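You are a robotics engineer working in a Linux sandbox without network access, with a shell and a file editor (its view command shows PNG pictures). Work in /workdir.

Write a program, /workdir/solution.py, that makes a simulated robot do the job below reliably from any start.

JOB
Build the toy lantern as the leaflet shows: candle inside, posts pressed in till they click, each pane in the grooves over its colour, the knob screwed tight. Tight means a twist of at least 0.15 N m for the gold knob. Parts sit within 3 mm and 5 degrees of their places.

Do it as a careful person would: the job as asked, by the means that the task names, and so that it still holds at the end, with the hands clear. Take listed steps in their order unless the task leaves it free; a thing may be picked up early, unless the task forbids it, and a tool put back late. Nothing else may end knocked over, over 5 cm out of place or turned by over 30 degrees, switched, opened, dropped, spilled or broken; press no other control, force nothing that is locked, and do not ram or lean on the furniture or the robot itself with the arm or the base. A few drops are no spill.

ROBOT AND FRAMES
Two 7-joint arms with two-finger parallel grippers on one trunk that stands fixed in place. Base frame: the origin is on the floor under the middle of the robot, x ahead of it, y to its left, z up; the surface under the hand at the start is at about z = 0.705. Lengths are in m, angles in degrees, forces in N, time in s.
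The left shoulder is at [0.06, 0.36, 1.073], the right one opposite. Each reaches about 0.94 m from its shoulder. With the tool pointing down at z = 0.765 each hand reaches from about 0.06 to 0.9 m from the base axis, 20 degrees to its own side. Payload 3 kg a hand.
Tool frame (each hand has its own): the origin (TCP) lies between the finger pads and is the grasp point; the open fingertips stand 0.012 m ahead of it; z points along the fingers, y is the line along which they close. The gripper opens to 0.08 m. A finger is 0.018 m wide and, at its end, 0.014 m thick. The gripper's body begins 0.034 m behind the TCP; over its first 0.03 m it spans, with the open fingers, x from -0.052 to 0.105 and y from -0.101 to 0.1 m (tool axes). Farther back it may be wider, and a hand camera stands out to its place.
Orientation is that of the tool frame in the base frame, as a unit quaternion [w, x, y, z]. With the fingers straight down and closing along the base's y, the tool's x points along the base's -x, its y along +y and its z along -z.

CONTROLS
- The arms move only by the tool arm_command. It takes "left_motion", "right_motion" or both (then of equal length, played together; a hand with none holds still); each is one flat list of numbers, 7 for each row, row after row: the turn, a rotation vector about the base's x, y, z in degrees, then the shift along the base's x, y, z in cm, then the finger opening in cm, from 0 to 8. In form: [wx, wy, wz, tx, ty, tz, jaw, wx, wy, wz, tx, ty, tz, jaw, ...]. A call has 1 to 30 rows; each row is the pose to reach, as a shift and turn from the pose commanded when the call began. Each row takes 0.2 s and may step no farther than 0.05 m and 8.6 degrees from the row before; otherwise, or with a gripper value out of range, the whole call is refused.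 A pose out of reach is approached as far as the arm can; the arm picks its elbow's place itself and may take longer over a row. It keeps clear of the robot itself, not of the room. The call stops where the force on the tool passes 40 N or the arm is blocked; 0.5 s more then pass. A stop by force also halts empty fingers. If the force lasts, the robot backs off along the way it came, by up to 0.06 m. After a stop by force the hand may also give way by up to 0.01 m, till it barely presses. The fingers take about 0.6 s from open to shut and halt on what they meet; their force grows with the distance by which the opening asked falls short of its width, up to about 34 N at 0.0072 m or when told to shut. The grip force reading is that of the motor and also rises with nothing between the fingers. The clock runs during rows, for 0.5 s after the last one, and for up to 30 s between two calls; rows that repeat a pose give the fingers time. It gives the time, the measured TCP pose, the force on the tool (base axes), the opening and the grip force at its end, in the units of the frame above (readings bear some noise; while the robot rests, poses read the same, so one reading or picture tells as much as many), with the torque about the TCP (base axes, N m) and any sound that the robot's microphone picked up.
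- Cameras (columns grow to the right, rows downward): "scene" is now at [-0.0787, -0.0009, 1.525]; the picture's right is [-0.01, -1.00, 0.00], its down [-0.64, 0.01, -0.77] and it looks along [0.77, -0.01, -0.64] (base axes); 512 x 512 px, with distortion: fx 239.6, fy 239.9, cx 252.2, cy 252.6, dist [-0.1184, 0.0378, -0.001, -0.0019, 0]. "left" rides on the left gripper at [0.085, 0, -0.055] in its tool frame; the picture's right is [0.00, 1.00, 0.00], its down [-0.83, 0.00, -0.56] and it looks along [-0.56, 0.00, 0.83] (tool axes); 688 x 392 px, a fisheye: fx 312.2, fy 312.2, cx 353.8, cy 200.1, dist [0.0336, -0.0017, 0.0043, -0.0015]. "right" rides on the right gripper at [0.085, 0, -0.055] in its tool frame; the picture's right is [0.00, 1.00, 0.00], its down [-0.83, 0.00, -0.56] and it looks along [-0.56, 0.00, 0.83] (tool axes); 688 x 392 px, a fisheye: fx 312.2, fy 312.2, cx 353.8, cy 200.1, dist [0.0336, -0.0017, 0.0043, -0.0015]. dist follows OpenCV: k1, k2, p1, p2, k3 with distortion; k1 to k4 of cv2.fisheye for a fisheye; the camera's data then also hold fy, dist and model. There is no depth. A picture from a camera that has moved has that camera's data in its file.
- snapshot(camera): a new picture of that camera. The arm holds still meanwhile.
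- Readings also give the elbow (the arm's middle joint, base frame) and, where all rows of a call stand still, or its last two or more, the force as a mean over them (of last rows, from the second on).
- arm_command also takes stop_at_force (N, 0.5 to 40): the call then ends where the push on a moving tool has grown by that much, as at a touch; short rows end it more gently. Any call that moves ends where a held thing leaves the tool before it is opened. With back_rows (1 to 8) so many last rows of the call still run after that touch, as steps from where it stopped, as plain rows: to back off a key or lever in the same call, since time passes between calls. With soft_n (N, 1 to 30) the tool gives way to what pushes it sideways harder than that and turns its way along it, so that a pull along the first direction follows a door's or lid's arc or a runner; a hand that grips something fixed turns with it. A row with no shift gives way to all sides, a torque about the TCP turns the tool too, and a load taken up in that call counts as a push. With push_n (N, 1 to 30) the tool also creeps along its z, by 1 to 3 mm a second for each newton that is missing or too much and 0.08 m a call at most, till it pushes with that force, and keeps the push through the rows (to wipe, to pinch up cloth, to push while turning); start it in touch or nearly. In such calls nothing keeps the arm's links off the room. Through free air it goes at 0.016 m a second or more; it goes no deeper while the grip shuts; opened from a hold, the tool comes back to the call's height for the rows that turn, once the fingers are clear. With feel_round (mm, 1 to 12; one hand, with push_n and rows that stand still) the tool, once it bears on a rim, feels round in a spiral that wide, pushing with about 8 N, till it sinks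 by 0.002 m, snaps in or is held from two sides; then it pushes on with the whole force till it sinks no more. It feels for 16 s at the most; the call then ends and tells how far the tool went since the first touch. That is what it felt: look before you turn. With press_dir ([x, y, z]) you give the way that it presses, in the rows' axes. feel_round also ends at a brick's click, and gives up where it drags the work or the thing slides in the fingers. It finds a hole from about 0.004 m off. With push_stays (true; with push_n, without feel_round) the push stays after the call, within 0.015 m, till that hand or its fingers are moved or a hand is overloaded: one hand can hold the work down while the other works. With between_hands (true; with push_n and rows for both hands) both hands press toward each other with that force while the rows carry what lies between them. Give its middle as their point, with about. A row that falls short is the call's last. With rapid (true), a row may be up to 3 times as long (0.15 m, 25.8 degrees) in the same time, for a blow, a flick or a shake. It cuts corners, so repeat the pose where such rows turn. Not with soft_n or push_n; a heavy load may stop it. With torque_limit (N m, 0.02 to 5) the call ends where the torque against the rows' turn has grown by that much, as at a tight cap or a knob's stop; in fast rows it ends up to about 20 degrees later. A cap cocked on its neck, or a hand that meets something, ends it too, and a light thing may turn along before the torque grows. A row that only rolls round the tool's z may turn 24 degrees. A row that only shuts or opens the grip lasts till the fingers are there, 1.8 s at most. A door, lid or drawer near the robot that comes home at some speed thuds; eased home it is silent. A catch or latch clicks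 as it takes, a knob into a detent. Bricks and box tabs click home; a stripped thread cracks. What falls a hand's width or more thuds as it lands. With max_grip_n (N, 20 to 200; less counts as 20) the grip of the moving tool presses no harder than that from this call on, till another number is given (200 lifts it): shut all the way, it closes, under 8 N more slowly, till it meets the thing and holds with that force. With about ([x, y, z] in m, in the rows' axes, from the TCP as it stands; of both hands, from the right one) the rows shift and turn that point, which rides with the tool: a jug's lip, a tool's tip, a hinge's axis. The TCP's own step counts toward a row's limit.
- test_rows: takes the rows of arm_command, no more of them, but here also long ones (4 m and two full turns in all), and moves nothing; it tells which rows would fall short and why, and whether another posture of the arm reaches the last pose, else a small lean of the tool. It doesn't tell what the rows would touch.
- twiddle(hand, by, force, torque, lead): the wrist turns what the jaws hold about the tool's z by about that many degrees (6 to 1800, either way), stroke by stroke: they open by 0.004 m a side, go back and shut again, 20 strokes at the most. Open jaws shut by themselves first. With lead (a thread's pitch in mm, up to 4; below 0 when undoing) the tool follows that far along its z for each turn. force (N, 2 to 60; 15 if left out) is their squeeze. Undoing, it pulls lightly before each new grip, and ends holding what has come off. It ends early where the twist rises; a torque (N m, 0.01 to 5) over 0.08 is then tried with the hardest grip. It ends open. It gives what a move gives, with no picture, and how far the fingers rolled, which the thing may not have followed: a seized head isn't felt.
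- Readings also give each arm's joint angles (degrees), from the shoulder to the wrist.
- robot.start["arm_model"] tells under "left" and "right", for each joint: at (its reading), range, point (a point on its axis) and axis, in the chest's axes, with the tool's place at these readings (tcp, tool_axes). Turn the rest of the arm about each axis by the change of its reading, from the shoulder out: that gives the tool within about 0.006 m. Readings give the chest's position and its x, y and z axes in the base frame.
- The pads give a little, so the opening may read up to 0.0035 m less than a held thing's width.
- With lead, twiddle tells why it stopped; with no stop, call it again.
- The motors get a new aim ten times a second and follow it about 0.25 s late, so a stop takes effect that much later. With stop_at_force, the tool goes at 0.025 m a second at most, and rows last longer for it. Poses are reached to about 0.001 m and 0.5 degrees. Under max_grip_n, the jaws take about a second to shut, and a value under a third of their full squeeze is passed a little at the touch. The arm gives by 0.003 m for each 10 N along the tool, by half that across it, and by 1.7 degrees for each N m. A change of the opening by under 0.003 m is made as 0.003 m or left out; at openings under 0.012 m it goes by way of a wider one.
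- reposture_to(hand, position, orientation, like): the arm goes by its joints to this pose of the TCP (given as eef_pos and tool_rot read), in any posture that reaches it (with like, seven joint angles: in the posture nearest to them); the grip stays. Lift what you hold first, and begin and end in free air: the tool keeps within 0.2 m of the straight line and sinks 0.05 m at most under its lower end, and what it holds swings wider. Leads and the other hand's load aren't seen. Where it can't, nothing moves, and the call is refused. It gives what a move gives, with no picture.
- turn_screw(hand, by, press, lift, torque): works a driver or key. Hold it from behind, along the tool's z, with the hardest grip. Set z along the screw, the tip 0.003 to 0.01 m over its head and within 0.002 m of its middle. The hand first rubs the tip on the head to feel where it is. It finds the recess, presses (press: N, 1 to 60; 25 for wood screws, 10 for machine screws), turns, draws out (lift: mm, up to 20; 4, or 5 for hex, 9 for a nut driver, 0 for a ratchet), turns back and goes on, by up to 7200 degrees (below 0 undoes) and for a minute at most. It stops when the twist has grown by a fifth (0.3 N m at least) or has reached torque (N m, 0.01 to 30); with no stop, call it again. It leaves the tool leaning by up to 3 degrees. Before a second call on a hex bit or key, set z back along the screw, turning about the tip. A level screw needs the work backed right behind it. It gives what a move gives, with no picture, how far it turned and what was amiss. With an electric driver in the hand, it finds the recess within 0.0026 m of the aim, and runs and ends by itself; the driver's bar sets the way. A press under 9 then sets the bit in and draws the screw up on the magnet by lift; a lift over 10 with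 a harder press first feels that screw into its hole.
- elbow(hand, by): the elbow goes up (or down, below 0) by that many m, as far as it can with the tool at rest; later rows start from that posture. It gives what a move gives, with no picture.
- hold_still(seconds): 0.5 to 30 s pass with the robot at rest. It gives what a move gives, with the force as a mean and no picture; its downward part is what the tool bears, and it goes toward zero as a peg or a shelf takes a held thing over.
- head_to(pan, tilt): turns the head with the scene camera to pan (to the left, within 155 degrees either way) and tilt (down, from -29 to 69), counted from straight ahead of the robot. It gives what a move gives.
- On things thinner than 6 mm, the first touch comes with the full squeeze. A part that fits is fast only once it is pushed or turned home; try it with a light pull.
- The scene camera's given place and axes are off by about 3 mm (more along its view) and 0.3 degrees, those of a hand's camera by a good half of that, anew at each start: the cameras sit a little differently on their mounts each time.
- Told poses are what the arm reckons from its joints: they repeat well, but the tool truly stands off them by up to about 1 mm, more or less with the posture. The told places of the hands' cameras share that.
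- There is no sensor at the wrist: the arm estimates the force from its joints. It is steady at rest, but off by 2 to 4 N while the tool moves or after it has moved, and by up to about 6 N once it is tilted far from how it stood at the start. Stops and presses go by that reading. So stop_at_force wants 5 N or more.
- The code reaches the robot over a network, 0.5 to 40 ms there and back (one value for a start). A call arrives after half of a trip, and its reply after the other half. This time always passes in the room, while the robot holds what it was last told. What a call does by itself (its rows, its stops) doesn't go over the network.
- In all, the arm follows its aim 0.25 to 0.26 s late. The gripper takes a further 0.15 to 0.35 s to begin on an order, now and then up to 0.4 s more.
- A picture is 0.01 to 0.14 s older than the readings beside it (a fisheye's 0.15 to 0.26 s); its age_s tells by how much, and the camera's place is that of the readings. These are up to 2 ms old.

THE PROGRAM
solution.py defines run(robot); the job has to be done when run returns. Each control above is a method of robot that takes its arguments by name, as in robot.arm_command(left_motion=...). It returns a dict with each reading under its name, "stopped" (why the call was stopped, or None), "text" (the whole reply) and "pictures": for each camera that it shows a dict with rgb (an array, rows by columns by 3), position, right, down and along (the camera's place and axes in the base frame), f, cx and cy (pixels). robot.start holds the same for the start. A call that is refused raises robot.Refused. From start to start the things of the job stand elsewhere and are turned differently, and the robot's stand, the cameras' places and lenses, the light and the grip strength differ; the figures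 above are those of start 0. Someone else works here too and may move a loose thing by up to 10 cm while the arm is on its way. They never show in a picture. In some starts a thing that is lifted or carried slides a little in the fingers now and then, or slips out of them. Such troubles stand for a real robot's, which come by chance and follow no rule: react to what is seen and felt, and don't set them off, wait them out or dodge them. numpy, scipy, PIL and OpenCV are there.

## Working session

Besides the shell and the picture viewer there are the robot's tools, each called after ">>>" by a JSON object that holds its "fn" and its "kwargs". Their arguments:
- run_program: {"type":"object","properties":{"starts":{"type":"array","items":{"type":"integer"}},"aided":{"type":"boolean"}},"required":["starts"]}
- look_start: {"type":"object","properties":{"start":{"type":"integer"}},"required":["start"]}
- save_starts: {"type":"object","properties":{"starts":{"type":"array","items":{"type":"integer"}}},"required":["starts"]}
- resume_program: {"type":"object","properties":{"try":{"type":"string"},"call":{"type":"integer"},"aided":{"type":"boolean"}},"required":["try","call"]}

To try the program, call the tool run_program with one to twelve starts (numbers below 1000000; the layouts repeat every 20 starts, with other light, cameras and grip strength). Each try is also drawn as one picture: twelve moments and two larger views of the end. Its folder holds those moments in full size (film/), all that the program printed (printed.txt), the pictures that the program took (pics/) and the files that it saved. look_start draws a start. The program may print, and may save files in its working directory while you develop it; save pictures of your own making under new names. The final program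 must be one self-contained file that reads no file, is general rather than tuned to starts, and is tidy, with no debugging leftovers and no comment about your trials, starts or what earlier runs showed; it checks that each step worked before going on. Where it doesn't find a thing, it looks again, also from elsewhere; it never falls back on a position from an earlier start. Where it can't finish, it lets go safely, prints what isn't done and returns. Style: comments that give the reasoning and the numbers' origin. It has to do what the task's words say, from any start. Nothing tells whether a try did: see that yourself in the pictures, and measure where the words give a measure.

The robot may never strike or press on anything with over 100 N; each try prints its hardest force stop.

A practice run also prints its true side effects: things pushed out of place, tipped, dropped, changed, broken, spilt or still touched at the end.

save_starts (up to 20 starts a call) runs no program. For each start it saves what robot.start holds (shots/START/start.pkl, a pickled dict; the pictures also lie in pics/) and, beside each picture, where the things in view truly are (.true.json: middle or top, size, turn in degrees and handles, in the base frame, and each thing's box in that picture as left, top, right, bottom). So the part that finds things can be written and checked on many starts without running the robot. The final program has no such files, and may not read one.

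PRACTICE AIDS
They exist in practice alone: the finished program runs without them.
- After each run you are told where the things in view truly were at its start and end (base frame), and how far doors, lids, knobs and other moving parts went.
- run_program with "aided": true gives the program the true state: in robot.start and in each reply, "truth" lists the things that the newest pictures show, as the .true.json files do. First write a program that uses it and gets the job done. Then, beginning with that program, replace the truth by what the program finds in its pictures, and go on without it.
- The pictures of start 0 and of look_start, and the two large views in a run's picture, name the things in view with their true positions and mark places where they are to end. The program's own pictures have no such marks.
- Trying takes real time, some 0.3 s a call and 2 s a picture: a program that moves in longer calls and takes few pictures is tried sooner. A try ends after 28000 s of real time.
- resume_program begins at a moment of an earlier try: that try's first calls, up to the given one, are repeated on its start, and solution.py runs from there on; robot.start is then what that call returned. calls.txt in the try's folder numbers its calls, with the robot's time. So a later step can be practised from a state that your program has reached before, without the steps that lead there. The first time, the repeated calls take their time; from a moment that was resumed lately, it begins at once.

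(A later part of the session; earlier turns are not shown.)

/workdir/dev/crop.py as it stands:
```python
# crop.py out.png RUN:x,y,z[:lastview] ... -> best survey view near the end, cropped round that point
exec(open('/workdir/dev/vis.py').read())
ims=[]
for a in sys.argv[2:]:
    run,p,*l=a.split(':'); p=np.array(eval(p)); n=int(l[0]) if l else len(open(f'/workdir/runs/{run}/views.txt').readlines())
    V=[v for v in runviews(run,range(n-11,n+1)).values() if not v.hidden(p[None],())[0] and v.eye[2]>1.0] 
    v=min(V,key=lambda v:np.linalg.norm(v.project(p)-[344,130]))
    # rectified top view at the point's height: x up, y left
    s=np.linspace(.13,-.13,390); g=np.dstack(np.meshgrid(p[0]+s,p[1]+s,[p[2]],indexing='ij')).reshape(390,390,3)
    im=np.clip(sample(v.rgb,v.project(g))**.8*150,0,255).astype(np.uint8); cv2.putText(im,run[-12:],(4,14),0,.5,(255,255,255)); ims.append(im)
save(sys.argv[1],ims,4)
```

```bash
cd /workdir && cat dev/t33.py; ls runs/043* ; grep -il "side effect" runs/043*/* 2>/dev/null
```

```text
import glob,re,json,os,numpy as np,sys
pool=[]
for d in sorted(glob.glob('/workdir/runs/0[2-9]*')):
    if not any(a in d for a in sys.argv[1:]) or not os.path.exists(d+'/truth.txt'): continue
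    s=open(d+'/log.txt').read()
    if '> screw' not in s: continue
    a=s[:s.index('> screw')]; a=s[a.rindex('> enter'):]
    a=a.split('< screw',1)[0].split('> see_home')[0] if '> take_again' not in a.split('> screw')[0] else a.split('< screw',1)[0]
    rows=re.findall(r'c(\d+) t\d+ (\w) \[(.*?)\] F (.*?) Tz (\S+) w (\S+)',a)
    who=rows[-1][1]
    T={}
    for l in open(d+'/truth.txt'):
        c,t=json.loads(l); T[c]={o[0]:o for o in t}
    rel=0; last=None; cw=[]; ccw=[]; other=[]; load=[]; base=[]
    for c,h,p,F,tz,wd in rows:
        p=[float(x) for x in p.split()]; t=T.get(int(c),{}); tz=float(tz); wd=float(wd)
        if not('gold knob' in t and 'square lantern roof' in t): continue
        r=t['gold knob'][2]-t['square lantern roof'][2]; base.append(t['square lantern roof'][2])
        if last:
            dy=(last[0]-p[5]+10)%360-10
            rel+=(last[2]-r+10)%360-10 if wd<30 and last[1]<30 and h==last[3] else (last[2]-r+180)%360-180
            if h==who:
                if rel<2140: (other if abs(dy)<3 else cw if wd<30 else ccw).append(tz)
                elif wd<30 and dy>.5: load.append((rel,tz,float(F.split()[2]),dy))
        last=(p[5],wd,r,h)
    if not load: continue
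    lv=np.mean(cw); L=np.array(load); fin=L[:,0].max(); end=L[L[:,0]>=fin-2]
    print(d[-12:],who,'cw %.2f ccw %.2f other %.2f'%(lv,np.mean(ccw),np.mean(other)),'final',int(fin),'n',len(L),'T end %.2f (n %d)'%(end[:,1].mean()-lv,len(end)),'base turned',round((base[-1]-base[0]+180)%360-180),'w',wd, ' '.join('%d:%.2f'%(b,L[(L[:,0]>=b)&(L[:,0]<b+4),1].mean()-lv) for b in range(2152,2180,4) if ((L[:,0]>=b)&(L[:,0]<b+4)).sum()>1))
    pool+=[(x[0],x[1]-lv) for x in L]
P=np.array(pool)
print([(b,round(P[(P[:,0]>=b)&(P[:,0]<b+3),1].mean(),2),int(((P[:,0]>=b)&(P[:,0]<b+3)).sum())) for b in range(2140,2182,3) if ((P[:,0]>=b)&(P[:,0]<b+3)).any()])
calls.txt
film
film.png
fits.txt
log.txt
pics
printed.txt
solution.py
states.txt
truth.txt
views.txt
```

```bash
cd /workdir && python3 dev/t33.py 044_ 046_ 057_ | cut -c1-200; cat runs/043*/printed.txt | head; tail -3 runs/043*/calls.txt | cut -c1-200
```

```text
044_start520 l cw -0.12 ccw -0.13 other -0.14 final 2172 n 17 T end 0.37 (n 10) base turned 0 w 26.6 2164:0.26 2168:0.37 2172:0.30
044_start521 r cw 0.03 ccw -0.04 other -0.02 final 2173 n 11 T end 0.27 (n 9) base turned 1 w 26.8 2172:0.24
044_start522 l cw -0.06 ccw -0.05 other -0.07 final 2169 n 17 T end 0.21 (n 11) base turned 0 w 26.8 2164:0.37 2168:0.20
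044_start523 l cw 0.00 ccw -0.03 other -0.01 final 2171 n 17 T end 0.27 (n 7) base turned -1 w 26.9 2160:0.20 2164:0.30 2168:0.27
044_start525 l cw -0.04 ccw -0.06 other -0.05 final 2174 n 24 T end 0.26 (n 9) base turned 0 w 27.0 2152:0.16 2156:0.22 2160:0.30 2164:0.27 2168:0.41 2172:0.26
044_start526 l cw -0.02 ccw -0.02 other 0.02 final 2173 n 17 T end 0.39 (n 6) base turned 2 w 27.0 2160:0.20 2164:0.27 2168:0.29 2172:0.40
044_start527 l cw -0.02 ccw -0.05 other -0.02 final 2171 n 24 T end 0.26 (n 13) base turned 0 w 26.8 2152:0.15 2156:0.10 2160:0.17 2164:0.36 2168:0.26
044_start528 l cw 0.10 ccw 0.02 other 0.05 final 2173 n 11 T end 0.21 (n 6) base turned 0 w 26.6 2168:0.24 2172:0.21
044_start529 l cw 0.18 ccw 0.14 other 0.16 final 2171 n 11 T end 0.29 (n 8) base turned 1 w 26.9 2168:0.29
046_start530 l cw 0.10 ccw 0.08 other 0.08 final 2172 n 17 T end 0.33 (n 5) base turned -4 w 26.8 2156:0.21 2160:0.23 2164:0.30 2168:0.38 2172:0.27
046_start531 l cw 0.11 ccw 0.10 other 0.12 final 2171 n 18 T end 0.24 (n 5) base turned 0 w 27.0 2160:0.19 2164:0.32 2168:0.25
046_start532 l cw 0.06 ccw 0.06 other 0.05 final 2171 n 24 T end 0.26 (n 11) base turned 0 w 26.8 2152:0.13 2156:0.15 2160:0.24 2164:0.32 2168:0.26
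046_start534 l cw 0.22 ccw 0.17 other 0.21 final 2172 n 17 T end 0.42 (n 5) base turned -1 w 26.9 2160:0.09 2164:0.16 2168:0.43 2172:0.39
046_start536 l cw 0.01 ccw -0.00 other 0.02 final 2171 n 17 T end 0.24 (n 10) base turned 1 w 27.0 2164:0.34 2168:0.24
046_start537 l cw 0.06 ccw 0.05 other 0.06 final 2170 n 11 T end 0.23 (n 9) base turned 0 w 26.8 2168:0.23
046_start538 l cw -0.01 ccw -0.09 other -0.04 final 2169 n 23 T end 0.15 (n 10) base turned 2 w 27.3 2160:0.19 2164:0.13 2168:0.16
046_start539 r cw 0.01 ccw -0.07 other -0.05 final 2170 n 17 T end 0.34 (n 2) base turned -1 w 26.8 2160:0.16 2164:0.19 2168:0.34
057_start560 l cw 0.00 ccw 0.02 other -0.02 final 2170 n 14 T end 0.27 (n 8) base turned 1 w 26.6 2160:0.18 2164:0.24 2168:0.27
057_start561 r cw -0.04 ccw -0.05 other 0.01 final 2172 n 11 T end 0.25 (n 9) base turned 1 w 26.8 2168:0.20 2172:0.28
057_start562 l cw 0.08 ccw 0.03 other 0.08 final 2169 n 11 T end 0.21 (n 9) base turned -1 w 26.9 2168:0.21
057_start563 l cw -0.11 ccw -0.15 other -0.12 final 2167 n 17 T end 0.21 (n 8) base turned -1 w 27.2 2156:0.12 2160:0.22 2164:0.20
057_start564 l cw -0.13 ccw -0.17 other -0.16 final 2170 n 17 T end 0.31 (n 4) base turned -2 w 26.9 2160:0.21 2164:0.30 2168:0.31
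057_start565 l cw -0.03 ccw -0.05 other -0.06 final 2172 n 32 T end 0.11 (n 30) base turned -5 w 27.3 2168:0.09 2172:0.16
057_start566 l cw 0.02 ccw 0.06 other 0.06 final 2172 n 18 T end 0.36 (n 5) base turned -1 w 27.1 2156:0.19 2160:0.18 2164:0.29 2168:0.43 2172:0.33
057_start567 l cw 0.00 ccw -0.04 other 0.01 final 2172 n 12 T end 0.32 (n 8) base turned 1 w 27.2 2160:0.05 2168:0.32 2172:0.32
057_start568 l cw -0.05 ccw -0.06 other -0.03 final 2170 n 12 T end 0.22 (n 10) base turned -14 w 26.8 2168:0.22
057_start569 l cw 0.12 ccw 0.05 other 0.10 final 2171 n 17 T end 0.17 (n 3) base turned 1 w 26.7 2164:0.19 2168:0.18
[(2140, np.float64(0.1), 1), (2143, np.float64(0.02), 2), (2146, np.float64(0.02), 17), (2149, np.float64(0.03), 14), (2152, np.float64(0.14), 6), (2155, np.float64(0.13), 5), (2158, np.float64(0.12),
The knob slipped out of the fingers.
The knob is not seen in its place: looking for it.
The lantern is built and its knob is tight.
610 829.9 s test_rows
611 833.2 s arm_command
612 836.6 s arm_command
```

>>> {"fn": "run_program", "kwargs": {"starts": [570,571,572,573,574,575,576,577,578,579], "aided": true}}

```text
start 570: the program ran to its end; ended at 707 s after 486 calls; force stops 0; side effects: none; picture: runs/058_start570/film.png
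truly, at the start (base frame, m): lantern base middle [0.648, 0.028, 0.72], turned -163.0 degrees; toy candle middle [0.526, 0.502, 0.729], turned -174.0 degrees; red picture pane middle [0.682, -0.21, 0.759], turned -90.0 degrees; yellow picture pane middle [0.622, -0.21, 0.759], turned -90.0 degrees; yellow picture pane middle [0.502, -0.21, 0.759], turned -90.0 degrees; red picture pane middle [0.562, -0.21, 0.759], turned -90.0 degrees; square lantern roof middle [0.534, -0.352, 0.758], turned -90.0 degrees; green lantern bead middle [0.591, 0.488, 0.713], turned 19.0 degrees; round lantern roof middle [0.677, -0.337, 0.724], turned -49.0 degrees; lantern post middle [0.646, 0.376, 0.774], turned -88.0 degrees; lantern post middle [0.648, 0.316, 0.774], turned -88.0 degrees; lantern post middle [0.65, 0.256, 0.774], turned -88.0 degrees; lantern post middle [0.652, 0.196, 0.774], turned -88.0 degrees; gold knob middle [0.48, 0.363, 0.721], turned -130.0 degrees; tray of lantern posts middle [0.589, 0.284, 0.715], turned -88.0 degrees; tray of lantern panes middle [0.59, -0.29, 0.716], turned -90.0 degrees
truly, at the end (base frame, m): lantern base middle [0.651, 0.028, 0.72], turned -166.0 degrees; yellow picture pane middle [0.61, 0.017, 0.778], turned -76.0 degrees; red picture pane middle [0.662, -0.012, 0.778], turned -166.0 degrees; square lantern roof middle [0.651, 0.028, 0.878], turned -75.0 degrees; green lantern bead middle [0.651, 0.028, 0.879], turned 31.0 degrees; round lantern roof middle [0.651, 0.028, 0.901], turned -36.0 degrees; lantern post middle [0.621, -0.023, 0.777], turned 14.0 degrees; lantern post middle [0.702, -0.002, 0.777], turned 15.0 degrees; lantern post middle [0.6, 0.058, 0.777], turned -76.0 degrees; gold knob middle [0.651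, 0.028, 0.926], turned -109.0 degrees; tray of lantern panes middle [0.592, -0.29, 0.716], turned -90.0 degrees; tray of lantern posts middle [0.589, 0.284, 0.715], turned -88.0 degrees; glockenspiel mallet middle [0.712, -0.57, 0.713], turned -90.0 degrees; middle birch drawer middle [0.581, -0.378, 0.591], slid to 0.0 (shut 0.0, open 0.304)
truly, parts that move: left birch drawer slides from 0 (shut) to 304 (open) mm: 0 at the start, 0 to 0 on the way, 0 at the end; top grey drawer slides from 0 (shut) to 296 (open) mm: 0 at the start, 0 to 0 on the way, 0 at the end; middle birch drawer slides from 0 (shut) to 304 (open) mm: 0 at the start, 0 to 0 on the way, 0 at the end
The lantern is built and its knob is tight.

start 571: the program ran to its end; ended at 731 s after 490 calls; force stops 0; side effects: none; picture: runs/058_start571/film.png
truly, at the start (base frame, m): lantern base middle [0.611, -0.083, 0.72], turned -41.0 degrees; toy candle middle [0.464, -0.131, 0.729], turned -28.0 degrees; red picture pane middle [0.632, -0.31, 0.759], turned -90.0 degrees; yellow picture pane middle [0.572, -0.31, 0.759], turned -90.0 degrees; yellow picture pane middle [0.452, -0.31, 0.759], turned -90.0 degrees; red picture pane middle [0.512, -0.31, 0.759], turned -90.0 degrees; square lantern roof middle [0.484, -0.452, 0.758], turned -90.0 degrees; green lantern bead middle [0.551, 0.299, 0.718], turned 146.0 degrees; round lantern roof middle [0.62, -0.445, 0.724], turned -90.0 degrees; lantern post middle [0.605, 0.28, 0.774], turned -90.0 degrees; lantern post middle [0.605, 0.22, 0.774], turned -90.0 degrees; lantern post middle [0.605, 0.16, 0.774], turned -90.0 degrees; lantern post middle [0.605, 0.1, 0.774], turned -90.0 degrees; gold knob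 middle [0.381, 0.264, 0.716], turned -23.0 degrees; lantern leaflet middle [0.843, 0.114, 0.838], turned -95.0 degrees; tray of lantern posts middle [0.545, 0.19, 0.715], turned -90.0 degrees
truly, at the end (base frame, m): lantern base middle [0.614, -0.084, 0.72], turned -45.0 degrees; yellow picture pane middle [0.584, -0.054, 0.778], turned -135.0 degrees; red picture pane middle [0.584, -0.114, 0.778], turned 135.0 degrees; square lantern roof middle [0.614, -0.084, 0.878], turned -45.0 degrees; round lantern roof middle [0.615, -0.085, 0.901], turned -83.0 degrees; lantern post middle [0.554, -0.085, 0.777], turned -45.0 degrees; lantern post middle [0.614, -0.144, 0.777], turned -45.0 degrees; lantern post middle [0.673, -0.084, 0.777], turned -45.0 degrees; lantern post middle [0.614, -0.025, 0.777], turned -135.0 degrees; gold knob middle [0.614, -0.084, 0.926], turned -3.0 degrees; tray of lantern panes middle [0.54, -0.39, 0.716], turned -90.0 degrees; tray of lantern posts middle [0.545, 0.19, 0.715], turned -90.0 degrees; blue cylinder block middle [0.758, -0.393, 0.724], turned -73.0 degrees; green hexagon block middle [0.758, -0.499, 0.724], turned -39.0 degrees; yellow triangle block middle [0.785, -0.443, 0.724], turned -56.0 degrees; blue stacking ring middle [0.735, -0.27, 0.714], turned -90.0 degrees
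truly, parts that move: left birch drawer slides from 0 (shut) to 304 (open) mm: 0 at the start, 0 to 0 on the way, 0 at the end; top grey drawer slides from 0 (shut) to 296 (open) mm: 0 at the start, 0 to 0 on the way, 0 at the end; middle birch drawer slides from 0 (shut) to 304 (open) mm: 0 at the start, 0 to 0 on the way, 0 at the end
The lantern is built and its knob is tight.

start 572: the program ran to its end; ended at 680 s after 491 calls; force stops 0; side effects: none; picture: runs/058_start572/film.png
truly, at the start (base frame, m): lantern base middle [0.688, -0.02, 0.72], turned 163.0 degrees; toy candle middle [0.622, 0.166, 0.734], turned 21.0 degrees; red picture pane middle [0.732, -0.26, 0.759], turned -90.0 degrees; yellow picture pane middle [0.672, -0.26, 0.759], turned -90.0 degrees; yellow picture pane middle [0.552, -0.26, 0.759], turned -90.0 degrees; red picture pane middle [0.612, -0.26, 0.759], turned -90.0 degrees; square lantern roof middle [0.584, -0.402, 0.758], turned -90.0 degrees; green lantern bead middle [0.567, -0.049, 0.713], turned -143.0 degrees; round lantern roof middle [0.715, -0.406, 0.724], turned -153.0 degrees; lantern post middle [0.709, 0.319, 0.774], turned -94.0 degrees; lantern post middle [0.704, 0.26, 0.774], turned -94.0 degrees; lantern post middle [0.7, 0.2, 0.774], turned -94.0 degrees; lantern post middle [0.695, 0.14, 0.774], turned -94.0 degrees; gold knob middle [0.529, 0.231, 0.721], turned -100.0 degrees; tray of lantern posts middle [0.642, 0.234, 0.715], turned -94.0 degrees; tray of lantern panes middle [0.64, -0.34, 0.716], turned -90.0 degrees
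truly, at the end (base frame, m): lantern base middle [0.69, -0.021, 0.72], turned 160.0 degrees; red picture pane middle [0.676, -0.06, 0.778], turned 160.0 degrees; yellow picture pane middle [0.65, -0.007, 0.778], turned -110.0 degrees; square lantern roof middle [0.689, -0.02, 0.878], turned -110.0 degrees; green lantern bead middle [0.689, -0.02, 0.879], turned -118.0 degrees; round lantern roof middle [0.689, -0.02, 0.901], turned -159.0 degrees; lantern post middle [0.636, -0.046, 0.777], turned -20.0 degrees; lantern post middle [0.715, -0.075, 0.777], turned -20.0 degrees; lantern post middle [0.664, 0.033, 0.777], turned -109.0 degrees; gold knob middle [0.689, -0.02, 0.926], turned -71.0 degrees; tray of lantern panes middle [0.641, -0.34, 0.716], turned -90.0 degrees; tray of lantern posts middle [0.642, 0.234, 0.715], turned -94.0 degrees
truly, parts that move: left birch drawer slides from 0 (shut) to 304 (open) mm: 0 at the start, 0 to 0 on the way, 0 at the end; middle birch drawer slides from 0 (shut) to 304 (open) mm: 0 at the start, 0 to 0 on the way, 0 at the end; top grey drawer slides from 0 (shut) to 296 (open) mm: 0 at the start, 0 to 0 on the way, 0 at the end
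The lantern is built and its knob is tight.

start 573: the program ran to its end; ended at 703 s after 480 calls; force stops 0; side effects: none; picture: runs/058_start573/film.png
truly, at the start (base frame, m): lantern base middle [0.706, -0.01, 0.72], turned 65.0 degrees; toy candle middle [0.474, 0.184, 0.729], turned -95.0 degrees; red picture pane middle [0.732, -0.21, 0.759], turned -90.0 degrees; yellow picture pane middle [0.672, -0.21, 0.759], turned -90.0 degrees; yellow picture pane middle [0.552, -0.21, 0.759], turned -90.0 degrees; red picture pane middle [0.612, -0.21, 0.759], turned -90.0 degrees; square lantern roof middle [0.584, -0.352, 0.758], turned -90.0 degrees; green lantern bead middle [0.638, 0.219, 0.718], turned -48.0 degrees; round lantern roof middle [0.72, -0.345, 0.724], turned -90.0 degrees; lantern post middle [0.705, 0.38, 0.774], turned -90.0 degrees; lantern post middle [0.705, 0.32, 0.774], turned -90.0 degrees; lantern post middle [0.705, 0.26, 0.774], turned -90.0 degrees; lantern post middle [0.705, 0.2, 0.774], turned -90.0 degrees; gold knob middle [0.502, 0.004, 0.716], turned 107.0 degrees; tray of lantern panes middle [0.64, -0.29, 0.716], turned -90.0 degrees; tray of lantern posts middle [0.645, 0.29, 0.715], turned -90.0 degrees
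truly, at the end (base frame, m): lantern base middle [0.708, -0.01, 0.72], turned 60.0 degrees; red picture pane middle [0.672, 0.011, 0.778], turned -120.0 degrees; yellow picture pane middle [0.687, -0.046, 0.778], turned 150.0 degrees; square lantern roof middle [0.708, -0.01, 0.878], turned -30.0 degrees; green lantern bead middle [0.707, -0.01, 0.879], turned -48.0 degrees; round lantern roof middle [0.707, -0.01, 0.901], turned -97.0 degrees; lantern post middle [0.724, -0.067, 0.777], turned -30.0 degrees; lantern post middle [0.693, 0.048, 0.777], turned -30.0 degrees; lantern post middle [0.651, -0.025, 0.777], turned -120.0 degrees; gold knob middle [0.708, -0.01, 0.926], turned 154.0 degrees; tray of lantern panes middle [0.64, -0.29, 0.716], turned -90.0 degrees; tray of lantern posts middle [0.645, 0.29, 0.715], turned -90.0 degrees
truly, parts that move: left birch drawer slides from 0 (shut) to 304 (open) mm: 0 at the start, 0 to 0 on the way, 0 at the end; top grey drawer slides from 0 (shut) to 296 (open) mm: 0 at the start, 0 to 0 on the way, 0 at the end; middle birch drawer slides from 0 (shut) to 304 (open) mm: 0 at the start, 0 to 0 on the way, 0 at the end
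The lantern is built and its knob is tight.

start 574: the program ran to its end; ended at 804 s after 530 calls; force stops 0; side effects: none; picture: runs/058_start574/film.png
truly, at the start (base frame, m): lantern base middle [0.619, -0.115, 0.72], turned 138.0 degrees; toy candle middle [0.476, -0.083, 0.729], turned 37.0 degrees; red picture pane middle [0.632, -0.31, 0.759], turned -90.0 degrees; yellow picture pane middle [0.572, -0.31, 0.759], turned -90.0 degrees; yellow picture pane middle [0.452, -0.31, 0.759], turned -90.0 degrees; red picture pane middle [0.512, -0.31, 0.759], turned -90.0 degrees; square lantern roof middle [0.484, -0.452, 0.758], turned -90.0 degrees; green lantern bead middle [0.433, 0.206, 0.718], turned 100.0 degrees; round lantern roof middle [0.62, -0.445, 0.724], turned -90.0 degrees; lantern post middle [0.613, 0.243, 0.774], turned -96.0 degrees; lantern post middle [0.607, 0.183, 0.774], turned -96.0 degrees; lantern post middle [0.601, 0.124, 0.774], turned -96.0 degrees; lantern post middle [0.594, 0.064, 0.774], turned -96.0 degrees; gold knob middle [0.539, 0.254, 0.721], turned -40.0 degrees; tray of lantern panes middle [0.54, -0.39, 0.716], turned -90.0 degrees; tray of lantern posts middle [0.544, 0.16, 0.715], turned -96.0 degrees
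truly, at the end (base frame, m): lantern base middle [0.616, -0.117, 0.72], turned 138.0 degrees; yellow picture pane middle [0.585, -0.089, 0.778], turned -132.0 degrees; red picture pane middle [0.588, -0.148, 0.778], turned 138.0 degrees; square lantern roof middle [0.616, -0.117, 0.878], turned -42.0 degrees; round lantern roof middle [0.616, -0.117, 0.901], turned -92.0 degrees; lantern post middle [0.556, -0.12, 0.777], turned -42.0 degrees; lantern post middle [0.613, -0.058, 0.777], turned -132.0 degrees; lantern post middle [0.619, -0.177, 0.777], turned -132.0 degrees; gold knob middle [0.616, -0.117, 0.926], turned 40.0 degrees; tray of lantern panes middle [0.54, -0.39, 0.716], turned -90.0 degrees; tray of lantern posts middle [0.543, 0.16, 0.715], turned -96.0 degrees; blue cylinder block middle [0.758, -0.393, 0.724], turned -73.0 degrees; green hexagon block middle [0.758, -0.499, 0.724], turned -39.0 degrees; yellow triangle block middle [0.785, -0.443, 0.724], turned -56.0 degrees; blue stacking ring middle [0.735, -0.27, 0.714], turned -90.0 degrees; middle birch drawer middle [0.531, -0.478, 0.591], slid to 0.0 (shut 0.0, open 0.304)
truly, parts that move: left birch drawer slides from 0 (shut) to 304 (open) mm: 0 at the start, 0 to 0 on the way, 0 at the end; top grey drawer slides from 0 (shut) to 296 (open) mm: 0 at the start, 0 to 0 on the way, 0 at the end; middle birch drawer slides from 0 (shut) to 304 (open) mm: 0 at the start, 0 to 0 on the way, 0 at the end
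There is no room to grip the bead: it is drawn clear.
Looking for the bead again.
The lantern is built and its knob is tight.

start 575: the program ran to its end; ended at 707 s after 493 calls; force stops 0; side effects: none; picture: runs/058_start575/film.png
truly, at the start (base frame, m): lantern base middle [0.505, -0.109, 0.72], turned -35.0 degrees; toy candle middle [0.349, -0.131, 0.729], turned -10.0 degrees; red picture pane middle [0.582, -0.31, 0.759], turned -90.0 degrees; yellow picture pane middle [0.522, -0.31, 0.759], turned -90.0 degrees; yellow picture pane middle [0.402, -0.31, 0.759], turned -90.0 degrees; red picture pane middle [0.462, -0.31, 0.759], turned -90.0 degrees; square lantern roof middle [0.434, -0.452, 0.758], turned -90.0 degrees; green lantern bead middle [0.373, 0.369, 0.713], turned 128.0 degrees; round lantern roof middle [0.57, -0.445, 0.724], turned -90.0 degrees; lantern post middle [0.542, 0.257, 0.774], turned -86.0 degrees; lantern post middle [0.546, 0.197, 0.774], turned -86.0 degrees; lantern post middle [0.551, 0.137, 0.774], turned -86.0 degrees; lantern post middle [0.555, 0.077, 0.774], turned -86.0 degrees; gold knob middle [0.408, 0.185, 0.721], turned -20.0 degrees; tray of lantern posts middle [0.489, 0.163, 0.715], turned -86.0 degrees; tray of lantern panes middle [0.49, -0.39, 0.716], turned -90.0 degrees
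truly, at the end (base frame, m): lantern base middle [0.503, -0.11, 0.72], turned -37.0 degrees; red picture pane middle [0.478, -0.143, 0.778], turned 143.0 degrees; yellow picture pane middle [0.47, -0.084, 0.778], turned -127.0 degrees; square lantern roof middle [0.503, -0.109, 0.878], turned -37.0 degrees; round lantern roof middle [0.503, -0.11, 0.901], turned -91.0 degrees; lantern post middle [0.444, -0.118, 0.777], turned -37.0 degrees; lantern post middle [0.511, -0.168, 0.777], turned -37.0 degrees; lantern post middle [0.562, -0.102, 0.777], turned -37.0 degrees; lantern post middle [0.495, -0.051, 0.777], turned -128.0 degrees; gold knob middle [0.503, -0.109, 0.926], turned 36.0 degrees; tray of lantern panes middle [0.491, -0.39, 0.716], turned -90.0 degrees; blue cylinder block middle [0.708, -0.393, 0.724], turned -73.0 degrees; green hexagon block middle [0.708, -0.499, 0.724], turned -39.0 degrees; yellow triangle block middle [0.735, -0.443, 0.724], turned -56.0 degrees; tray of lantern posts middle [0.489, 0.163, 0.715], turned -86.0 degrees; blue stacking ring middle [0.685, -0.27, 0.714], turned -90.0 degrees
truly, parts that move: shape sorter lid turns from 0 (shut) to 115 (open) degrees: -0 at the start, -0 to -0 on the way, -0 at the end; left birch drawer slides from 0 (shut) to 304 (open) mm: 0 at the start, 0 to 0 on the way, 0 at the end; top grey drawer slides from 0 (shut) to 296 (open) mm: 0 at the start, 0 to 0 on the way, 0 at the end; middle birch drawer slides from 0 (shut) to 304 (open) mm: 0 at the start, 0 to 0 on the way, 0 at the end
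The lantern is built and its knob is tight.

start 576: the program ran to its end; ended at 731 s after 497 calls; force stops 0; side effects: none; picture: runs/058_start576/film.png
truly, at the start (base frame, m): lantern base middle [0.489, 0.038, 0.72], turned 100.0 degrees; toy candle middle [0.427, 0.42, 0.734], turned -61.0 degrees; red picture pane middle [0.532, -0.16, 0.759], turned -90.0 degrees; yellow picture pane middle [0.472, -0.16, 0.759], turned -90.0 degrees; yellow picture pane middle [0.352, -0.16, 0.759], turned -90.0 degrees; red picture pane middle [0.412, -0.16, 0.759], turned -90.0 degrees; square lantern roof middle [0.384, -0.302, 0.758], turned -90.0 degrees; green lantern bead middle [0.328, 0.441, 0.718], turned 60.0 degrees; round lantern roof middle [0.503, -0.317, 0.724], turned 88.0 degrees; lantern post middle [0.505, 0.43, 0.774], turned -90.0 degrees; lantern post middle [0.505, 0.37, 0.774], turned -90.0 degrees; lantern post middle [0.505, 0.31, 0.774], turned -90.0 degrees; lantern post middle [0.505, 0.25, 0.774], turned -90.0 degrees; gold knob middle [0.339, 0.072, 0.716], turned -163.0 degrees; tray of lantern panes middle [0.44, -0.24, 0.716], turned -90.0 degrees; blue cylinder block middle [0.658, -0.243, 0.724], turned -73.0 degrees
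truly, at the end (base frame, m): lantern base middle [0.487, 0.039, 0.72], turned 100.0 degrees; red picture pane middle [0.445, 0.031, 0.778], turned -80.0 degrees; yellow picture pane middle [0.494, -0.002, 0.778], turned -170.0 degrees; square lantern roof middle [0.486, 0.039, 0.878], turned -79.0 degrees; green lantern bead middle [0.486, 0.04, 0.879], turned 39.0 degrees; round lantern roof middle [0.486, 0.04, 0.901], turned 93.0 degrees; lantern post middle [0.438, 0.073, 0.777], turned 10.0 degrees; lantern post middle [0.453, -0.01, 0.777], turned 10.0 degrees; lantern post middle [0.535, 0.005, 0.777], turned 10.0 degrees; gold knob middle [0.486, 0.039, 0.926], turned -119.0 degrees; tray of lantern posts middle [0.445, 0.34, 0.715], turned -90.0 degrees; glockenspiel mallet middle [0.562, -0.52, 0.713], turned -90.0 degrees; green hexagon block middle [0.658, -0.349, 0.724], turned -39.0 degrees; tray of lantern panes middle [0.44, -0.24, 0.716], turned -90.0 degrees; toy glockenspiel middle [0.65, -0.52, 0.718], turned -90.0 degrees; yellow triangle block middle [0.685, -0.293, 0.724], turned -56.0 degrees
truly, parts that move: shape sorter lid turns from 0 (shut) to 115 (open) degrees: -0 at the start, -0 to -0 on the way, -0 at the end; left birch drawer slides from 0 (shut) to 304 (open) mm: 0 at the start, 0 to 0 on the way, 0 at the end; top grey drawer slides from 0 (shut) to 296 (open) mm: 0 at the start, 0 to 0 on the way, 0 at the end; middle birch drawer slides from 0 (shut) to 304 (open) mm: 0 at the start, 0 to 0 on the way, 0 at the end
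The lantern is built and its knob is tight.

start 577: the program ran to its end; ended at 976 s after 619 calls; force stops 1, the hardest at 40 N; side effects: none; picture: runs/058_start577/film.png
truly, at the start (base frame, m): lantern base middle [0.606, -0.069, 0.72], turned 123.0 degrees; toy candle middle [0.528, 0.167, 0.734], turned 19.0 degrees; red picture pane middle [0.633, -0.254, 0.759], turned -93.0 degrees; yellow picture pane middle [0.573, -0.251, 0.759], turned -93.0 degrees; yellow picture pane middle [0.453, -0.245, 0.759], turned -93.0 degrees; red picture pane middle [0.513, -0.248, 0.759], turned -93.0 degrees; square lantern roof middle [0.479, -0.389, 0.758], turned -93.0 degrees; green lantern bead middle [0.43, 0.115, 0.718], turned 108.0 degrees; round lantern roof middle [0.623, -0.36, 0.724], turned -109.0 degrees; lantern post middle [0.609, 0.321, 0.774], turned -93.0 degrees; lantern post middle [0.605, 0.261, 0.774], turned -93.0 degrees; lantern post middle [0.602, 0.202, 0.774], turned -93.0 degrees; lantern post middle [0.598, 0.142, 0.774], turned -93.0 degrees; gold knob middle [0.43, 0.309, 0.721], turned -167.0 degrees; tray of lantern panes middle [0.538, -0.329, 0.716], turned -93.0 degrees; lantern leaflet middle [0.87, 0.133, 0.838], turned -85.0 degrees
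truly, at the end (base frame, m): lantern base middle [0.606, -0.067, 0.72], turned 122.0 degrees; yellow picture pane middle [0.584, -0.032, 0.778], turned -148.0 degrees; yellow picture pane middle [0.628, -0.103, 0.778], turned -148.0 degrees; red picture pane middle [0.571, -0.089, 0.778], turned 122.0 degrees; square lantern roof middle [0.605, -0.067, 0.878], turned -58.0 degrees; round lantern roof middle [0.605, -0.068, 0.901], turned -122.0 degrees; lantern post middle [0.548, -0.054, 0.777], turned -58.0 degrees; lantern post middle [0.592, -0.125, 0.777], turned -59.0 degrees; lantern post middle [0.664, -0.081, 0.777], turned -58.0 degrees; lantern post middle [0.62, -0.009, 0.777], turned -148.0 degrees; gold knob middle [0.605, -0.067, 0.926], turned -126.0 degrees; tray of lantern panes middle [0.538, -0.329, 0.716], turned -93.0 degrees; tray of lantern posts middle [0.544, 0.235, 0.715], turned -93.0 degrees; green hexagon block middle [0.758, -0.449, 0.724], turned -39.0 degrees; blue cylinder block middle [0.758, -0.343, 0.724], turned -73.0 degrees; glockenspiel mallet middle [0.662, -0.62, 0.713], turned -90.0 degrees
truly, parts that move: left birch drawer slides from 0 (shut) to 304 (open) mm: 0 at the start, 0 to 0 on the way, 0 at the end; top grey drawer slides from 0 (shut) to 296 (open) mm: 0 at the start, 0 to 0 on the way, 0 at the end; middle birch drawer slides from 0 (shut) to 304 (open) mm: 0 at the start, 0 to 0 on the way, 0 at the end
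There is no room to grip the bead: it is drawn clear.
Looking for the bead again.
There is no room to grip the knob: it is drawn clear.
Looking for the knob again.
There is no room to grip the knob: it is drawn clear.
Looking for the knob again.
The lantern is built and its knob is tight.

start 578: the program ran to its end; ended at 692 s after 483 calls; force stops 0; side effects: none; picture: runs/058_start578/film.png
truly, at the start (base frame, m): lantern base middle [0.618, -0.101, 0.72], turned 105.0 degrees; toy candle middle [0.507, 0.155, 0.734], turned -32.0 degrees; red picture pane middle [0.682, -0.31, 0.759], turned -90.0 degrees; yellow picture pane middle [0.622, -0.31, 0.759], turned -90.0 degrees; yellow picture pane middle [0.502, -0.31, 0.759], turned -90.0 degrees; red picture pane middle [0.562, -0.31, 0.759], turned -90.0 degrees; square lantern roof middle [0.534, -0.452, 0.758], turned -90.0 degrees; green lantern bead middle [0.507, -0.163, 0.713], turned 27.0 degrees; round lantern roof middle [0.655, -0.418, 0.724], turned 93.0 degrees; lantern post middle [0.655, 0.28, 0.774], turned -90.0 degrees; lantern post middle [0.655, 0.22, 0.774], turned -90.0 degrees; lantern post middle [0.655, 0.16, 0.774], turned -90.0 degrees; lantern post middle [0.655, 0.1, 0.774], turned -90.0 degrees; gold knob middle [0.436, 0.204, 0.716], turned 91.0 degrees; tray of lantern posts middle [0.595, 0.19, 0.715], turned -90.0 degrees; lantern leaflet middle [0.906, 0.104, 0.838], turned -98.0 degrees
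truly, at the end (base frame, m): lantern base middle [0.624, -0.098, 0.72], turned 99.0 degrees; red picture pane middle [0.582, -0.105, 0.778], turned -81.0 degrees; yellow picture pane middle [0.631, -0.139, 0.778], turned -171.0 degrees; square lantern roof middle [0.624, -0.098, 0.878], turned -81.0 degrees; round lantern roof middle [0.623, -0.098, 0.901], turned 92.0 degrees; lantern post middle [0.576, -0.063, 0.777], turned 8.0 degrees; lantern post middle [0.589, -0.146, 0.777], turned 9.0 degrees; lantern post middle [0.672, -0.133, 0.777], turned -171.0 degrees; gold knob middle [0.624, -0.098, 0.926], turned 109.0 degrees; tray of lantern panes middle [0.591, -0.39, 0.716], turned -90.0 degrees; tray of lantern posts middle [0.595, 0.19, 0.715], turned -90.0 degrees; middle birch drawer middle [0.581, -0.478, 0.591], slid to 0.0 (shut 0.0, open 0.304)
truly, parts that move: left birch drawer slides from 0 (shut) to 304 (open) mm: 0 at the start, 0 to 0 on the way, 0 at the end; top grey drawer slides from 0 (shut) to 296 (open) mm: 0 at the start, 0 to 0 on the way, 0 at the end; middle birch drawer slides from 0 (shut) to 304 (open) mm: 0 at the start, 0 to 0 on the way, 0 at the end
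The lantern is built and its knob is tight.

start 579: the program ran to its end; ended at 1138 s after 672 calls; force stops 0; side effects: none; picture: runs/058_start579/film.png
truly, at the start (base frame, m): lantern base middle [0.716, -0.075, 0.72], turned 7.0 degrees; toy candle middle [0.588, -0.059, 0.729], turned 53.0 degrees; red picture pane middle [0.733, -0.251, 0.759], turned -91.0 degrees; yellow picture pane middle [0.673, -0.25, 0.759], turned -91.0 degrees; yellow picture pane middle [0.553, -0.248, 0.759], turned -91.0 degrees; red picture pane middle [0.613, -0.249, 0.759], turned -91.0 degrees; square lantern roof middle [0.584, -0.39, 0.758], turned -91.0 degrees; green lantern bead middle [0.625, 0.319, 0.718], turned -31.0 degrees; round lantern roof middle [0.72, -0.385, 0.724], turned -91.0 degrees; lantern post middle [0.705, 0.33, 0.774], turned -90.0 degrees; lantern post middle [0.705, 0.27, 0.774], turned -90.0 degrees; lantern post middle [0.705, 0.21, 0.774], turned -90.0 degrees; lantern post middle [0.705, 0.15, 0.774], turned -90.0 degrees; gold knob middle [0.528, 0.176, 0.721], turned 91.0 degrees; tray of lantern panes middle [0.641, -0.329, 0.716], turned -91.0 degrees; tray of lantern posts middle [0.645, 0.24, 0.715], turned -90.0 degrees
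truly, at the end (base frame, m): lantern base middle [0.716, -0.077, 0.72], turned 6.0 degrees; toy candle middle [0.716, -0.077, 0.753], turned 44.0 degrees; red picture pane middle [0.712, -0.035, 0.778], turned -174.0 degrees; yellow picture pane middle [0.674, -0.25, 0.759], turned -91.0 degrees; yellow picture pane middle [0.553, -0.247, 0.759], turned -91.0 degrees; red picture pane middle [0.581, -0.321, 0.726], turned -23.0 degrees; square lantern roof middle [0.584, -0.391, 0.758], turned -91.0 degrees; green lantern bead middle [0.625, 0.319, 0.718], turned -30.0 degrees; round lantern roof middle [0.72, -0.385, 0.724], turned -91.0 degrees; lantern post middle [0.678, -0.123, 0.777], turned 7.0 degrees; lantern post middle [0.753, -0.03, 0.777], turned 6.0 degrees; lantern post middle [0.669, -0.039, 0.777], turned -84.0 degrees; lantern post middle [0.762, -0.114, 0.777], turned -84.0 degrees; gold knob middle [0.528, 0.176, 0.721], turned 91.0 degrees; tray of lantern panes middle [0.641, -0.329, 0.716], turned -91.0 degrees; tray of lantern posts middle [0.645, 0.24, 0.715], turned -90.0 degrees
truly, parts that move: left birch drawer slides from 0 (shut) to 304 (open) mm: 0 at the start, 0 to 0 on the way, 0 at the end; top grey drawer slides from 0 (shut) to 296 (open) mm: 0 at the start, 0 to 0 on the way, 0 at the end; middle birch drawer slides from 0 (shut) to 304 (open) mm: 0 at the start, 0 to 0 on the way, 0 at the end
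The red pane slipped out of the fingers.
The red pane is not seen in its place: looking for it.
There is no room to grip the red pane: it is drawn clear.
Looking for the red pane again.
There is no room to grip the red pane: it is drawn clear.
Looking for the red pane again.
There is no room to grip the red pane: it is drawn clear.
Looking for the red pane again.
There is no room to grip the red pane: it is drawn clear.
Looking for the red pane again.
There is no room to grip the red pane: it is drawn clear.
Looking for the red pane again.
There is no room to grip the red pane: it is drawn clear.
Looking for the red pane again.
There is no room to grip the red pane: it is drawn clear.
Looking for the red pane again.
There is no room to grip the red pane: it is drawn clear.
Looking for the red pane again.
Looking for the red pane again.
There is no room to grip the red pane: it is drawn clear.
Looking for the red pane again.
There is no room to grip the red pane: it is drawn clear.
Looking for the red pane again.
Looking for the red pane again.
Not finished: no red pane could be found and picked up. Not built in: red pane, yellow pane, yellow pane, square roof, bead, round roof, knob.
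```

```bash
cd /workdir; for r in 574 577; do echo == $r; awk '/> build_in (bead|knob)/{p=1} /> build_in round/{p=0} /> aim/{p=0} p' runs/058_start$r/log.txt | grep -E '^(   refine|> drag|> grip|< grip|> sight|< sight|> build_in|< find_parts|   NOREACH)|passed its limit' | sed -E 's/ G [0-9.]+ E.*//' | cut -c1-150; done; echo == 579; awk '/> build_in/{n++} {a[n]=a[n] "\n" $0} END{print a[n]}' runs/058_start579/log.txt | grep -E '^(   refine red|> drag|> grip|< grip|> sight|< sight|< study)|passed its limit' | cut -c1-110 | head -40; python3 dev/crop.py /tmp/c.png 058_start579:0.581,-0.321,0.726
```

```text
== 574
> build_in bead 
> drag_clear bead 
> sight left bead
   refine bead [65] [432.7 205.7 705.0 0.0 0.0 0.0] d [-0.1 -0.6 -4.9 0.0 0.0 0.0] 0.92
   refine bead [65, 66] [432.2 207.0 710.1 0.0 0.0 0.0] d [-0.5 1.3 5.1 0.0 0.0 0.0] 0.73
< sight True 
< find_parts True bead[461.7 235.6 709.7 0.0 0.0 0.0] round roof[619.7 -446.3 706.5 0.0 0.0 0.0] knob[538.3 255.0 709.8 0.0 0.0 0.0] trays 2
> sight left bead
   refine bead [75] [462.1 235.5 705.0 0.0 0.0 0.0] d [0.3 -0.0 -4.7 0.0 0.0 0.0] 0.93
   refine bead [75, 76] [461.8 236.3 710.3 0.0 0.0 0.0] d [-0.3 0.8 5.3 0.0 0.0 0.0] 0.85
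< sight True 
> grip left bead
< grip True 
> build_in knob 
> sight left knob
   refine knob [85] [538.2 255.1 710.0 0.0 0.0 0.0] d [-0.1 0.1 0.2 0.0 0.0 0.0] 0.90
   refine knob [85, 86] [538.3 255.4 710.3 0.0 0.0 0.0] d [0.1 0.3 0.3 0.0 0.0 0.0] 0.85
< sight True 
> grip left knob
< grip True 
== 577
> build_in bead 
> drag_clear bead 
> sight left bead
   refine bead [65] [431.4 113.5 705.1 0.0 0.0 0.0] d [0.9 -0.7 -4.8 0.0 0.0 0.0] 0.97
   refine bead [65, 66] [430.4 114.7 709.8 0.0 0.0 0.0] d [-0.9 1.2 4.7 0.0 0.0 0.0] 0.88
< sight True 
< find_parts True bead[454.6 210.4 709.9 0.0 0.0 0.0] round roof[622.8 -359.5 709.2 0.0 0.0 0.0] knob[430.1 309.6 710.1 0.0 0.0 0.0] trays 2
> sight left bead
   refine bead [75] [456.3 209.2 705.0 0.0 0.0 0.0] d [1.8 -1.2 -4.9 0.0 0.0 0.0] 1.00
   refine bead [75, 76] [455.4 209.8 709.5 0.0 0.0 0.0] d [-0.9 0.6 4.6 0.0 0.0 0.0] 0.81
< sight True 
> grip left bead
< grip True 
> build_in knob 
> drag_clear knob 
> sight left knob
   refine knob [85] [431.3 308.2 705.0 0.0 0.0 0.0] d [1.2 -1.4 -5.1 0.0 0.0 0.0] 0.92
   refine knob [85, 86] [431.0 309.4 710.3 0.0 0.0 0.0] d [-0.3 1.2 5.3 0.0 0.0 0.0] 0.83
< sight True 
    c429 t670 l [436.1 311.4 745.5 -0.2 0.1 -30.1] F 0.6 -2.1 -1.9 Tz 0.03 w 2.5 row 4 (left hand): the force on the tool passed its limit at 40 N (th
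< find_parts True knob[430.7 310.3 710.2 0.0 0.0 0.0] trays 2
> drag_clear knob 
> sight left knob
   refine knob [95] [431.8 308.2 705.0 0.0 0.0 0.0] d [1.1 -2.0 -5.2 0.0 0.0 0.0] 0.88
   refine knob [95, 96] [431.2 309.3 710.2 0.0 0.0 0.0] d [-0.6 1.1 5.2 0.0 0.0 0.0] 0.84
< sight True 
< find_parts True knob[454.7 321.4 710.0 0.0 0.0 0.0] trays 2
> sight left knob
   refine knob [105] [455.5 320.6 705.0 0.0 0.0 0.0] d [0.8 -0.8 -5.0 0.0 0.0 0.0] 0.90
   refine knob [105, 106] [455.0 321.0 709.8 0.0 0.0 0.0] d [-0.5 0.4 4.8 0.0 0.0 0.0] 0.87
< sight True 
> grip left knob
< grip True 
== 579
> sight right red pane
   refine red pane [45] [613.5 -248.3 709.6 0.0 1.7 88.7] d [2.3 -0.2 -0.4 0.4 -0.0 -0.7] 0.99
   refine red pane [45, 46] [613.2 -248.4 709.6 0.0 1.8 88.7] d [-0.2 0.3 0.0 0.2 -0.0 -0.0] 1.00
< sight True 
> grip right red pane
< grip True 
   refine red pane [55, 56, 57] [601.5 -277.9 713.3 152.8 -65.6 157.0] d [-0.2 1.4 -1.2 0.8 0.5 1.5] 0.97
< study True 
> drag_clear red pane 
   refine red pane [66, 67, 68] [601.5 -278.0 713.4 -14.0 1.6 -23.0] d [0.7 -0.9 -1.1 1.9 -0.9 -0.1] 0.97
< study True 
> drag_clear red pane 
   refine red pane [77, 78, 79] [601.2 -278.1 714.0 152.8 -65.0 157.2] d [-0.2 1.1 -0.6 -1.0 -0.2 2.1] 0.97
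< study True 
> drag_clear red pane 
> sight right red pane
< sight True 
   refine red pane [88, 89, 90] [601.5 -277.9 713.1 152.6 -65.4 157.1] d [-0.4 1.1 -1.4 -2.3 0.1 1.0] 0.97
< study True 
> drag_clear red pane 
   refine red pane [99, 100, 101] [601.5 -278.2 713.5 153.5 -65.7 157.1] d [-0.3 1.7 -0.7 0.6 0.6 1.7] 0.97
< study True 
> drag_clear red pane 
   refine red pane [110, 111, 112] [602.2 -278.1 712.4 153.1 -66.8 156.7] d [-0.3 3.0 -0.8 1.5 1.0 3.7] 0.97
< study True 
> drag_clear red pane 
   refine red pane [121, 122, 123] [601.4 -278.0 713.6 -13.8 1.6 -23.0] d [0.4 -1.5 -1.2 -0.3 -0.5 -0.9] 0.98
< study True 
> drag_clear red pane 
   refine red pane [132, 133, 134] [601.3 -278.1 714.0 153.2 -65.2 157.2] d [0.1 1.1 -0.7 1.7 0.1 1.8] 0.98
< study True 
> drag_clear red pane 
   refine red pane [151, 152, 153] [601.6 -277.9 713.4 -14.3 1.8 -22.9] d [0.5 -1.3 -1.5 0.4 -0.6 -1.3] 0.95
< study True 
> drag_clear red pane 
   refine red pane [162, 163, 164] [601.6 -277.9 713.0 152.3 -65.3 157.1] d [-0.2 1.7 -1.2 1.4 0.4 1.3] 0.98
< study True 
> drag_clear red pane 
   refine red pane [181, 182, 183] [601.6 -278.0 713.0 152.8 -65.7 157.0] d [-0.4 2.3 -1.2 2.4 0.7 2.2] 0.97
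< study True 
```

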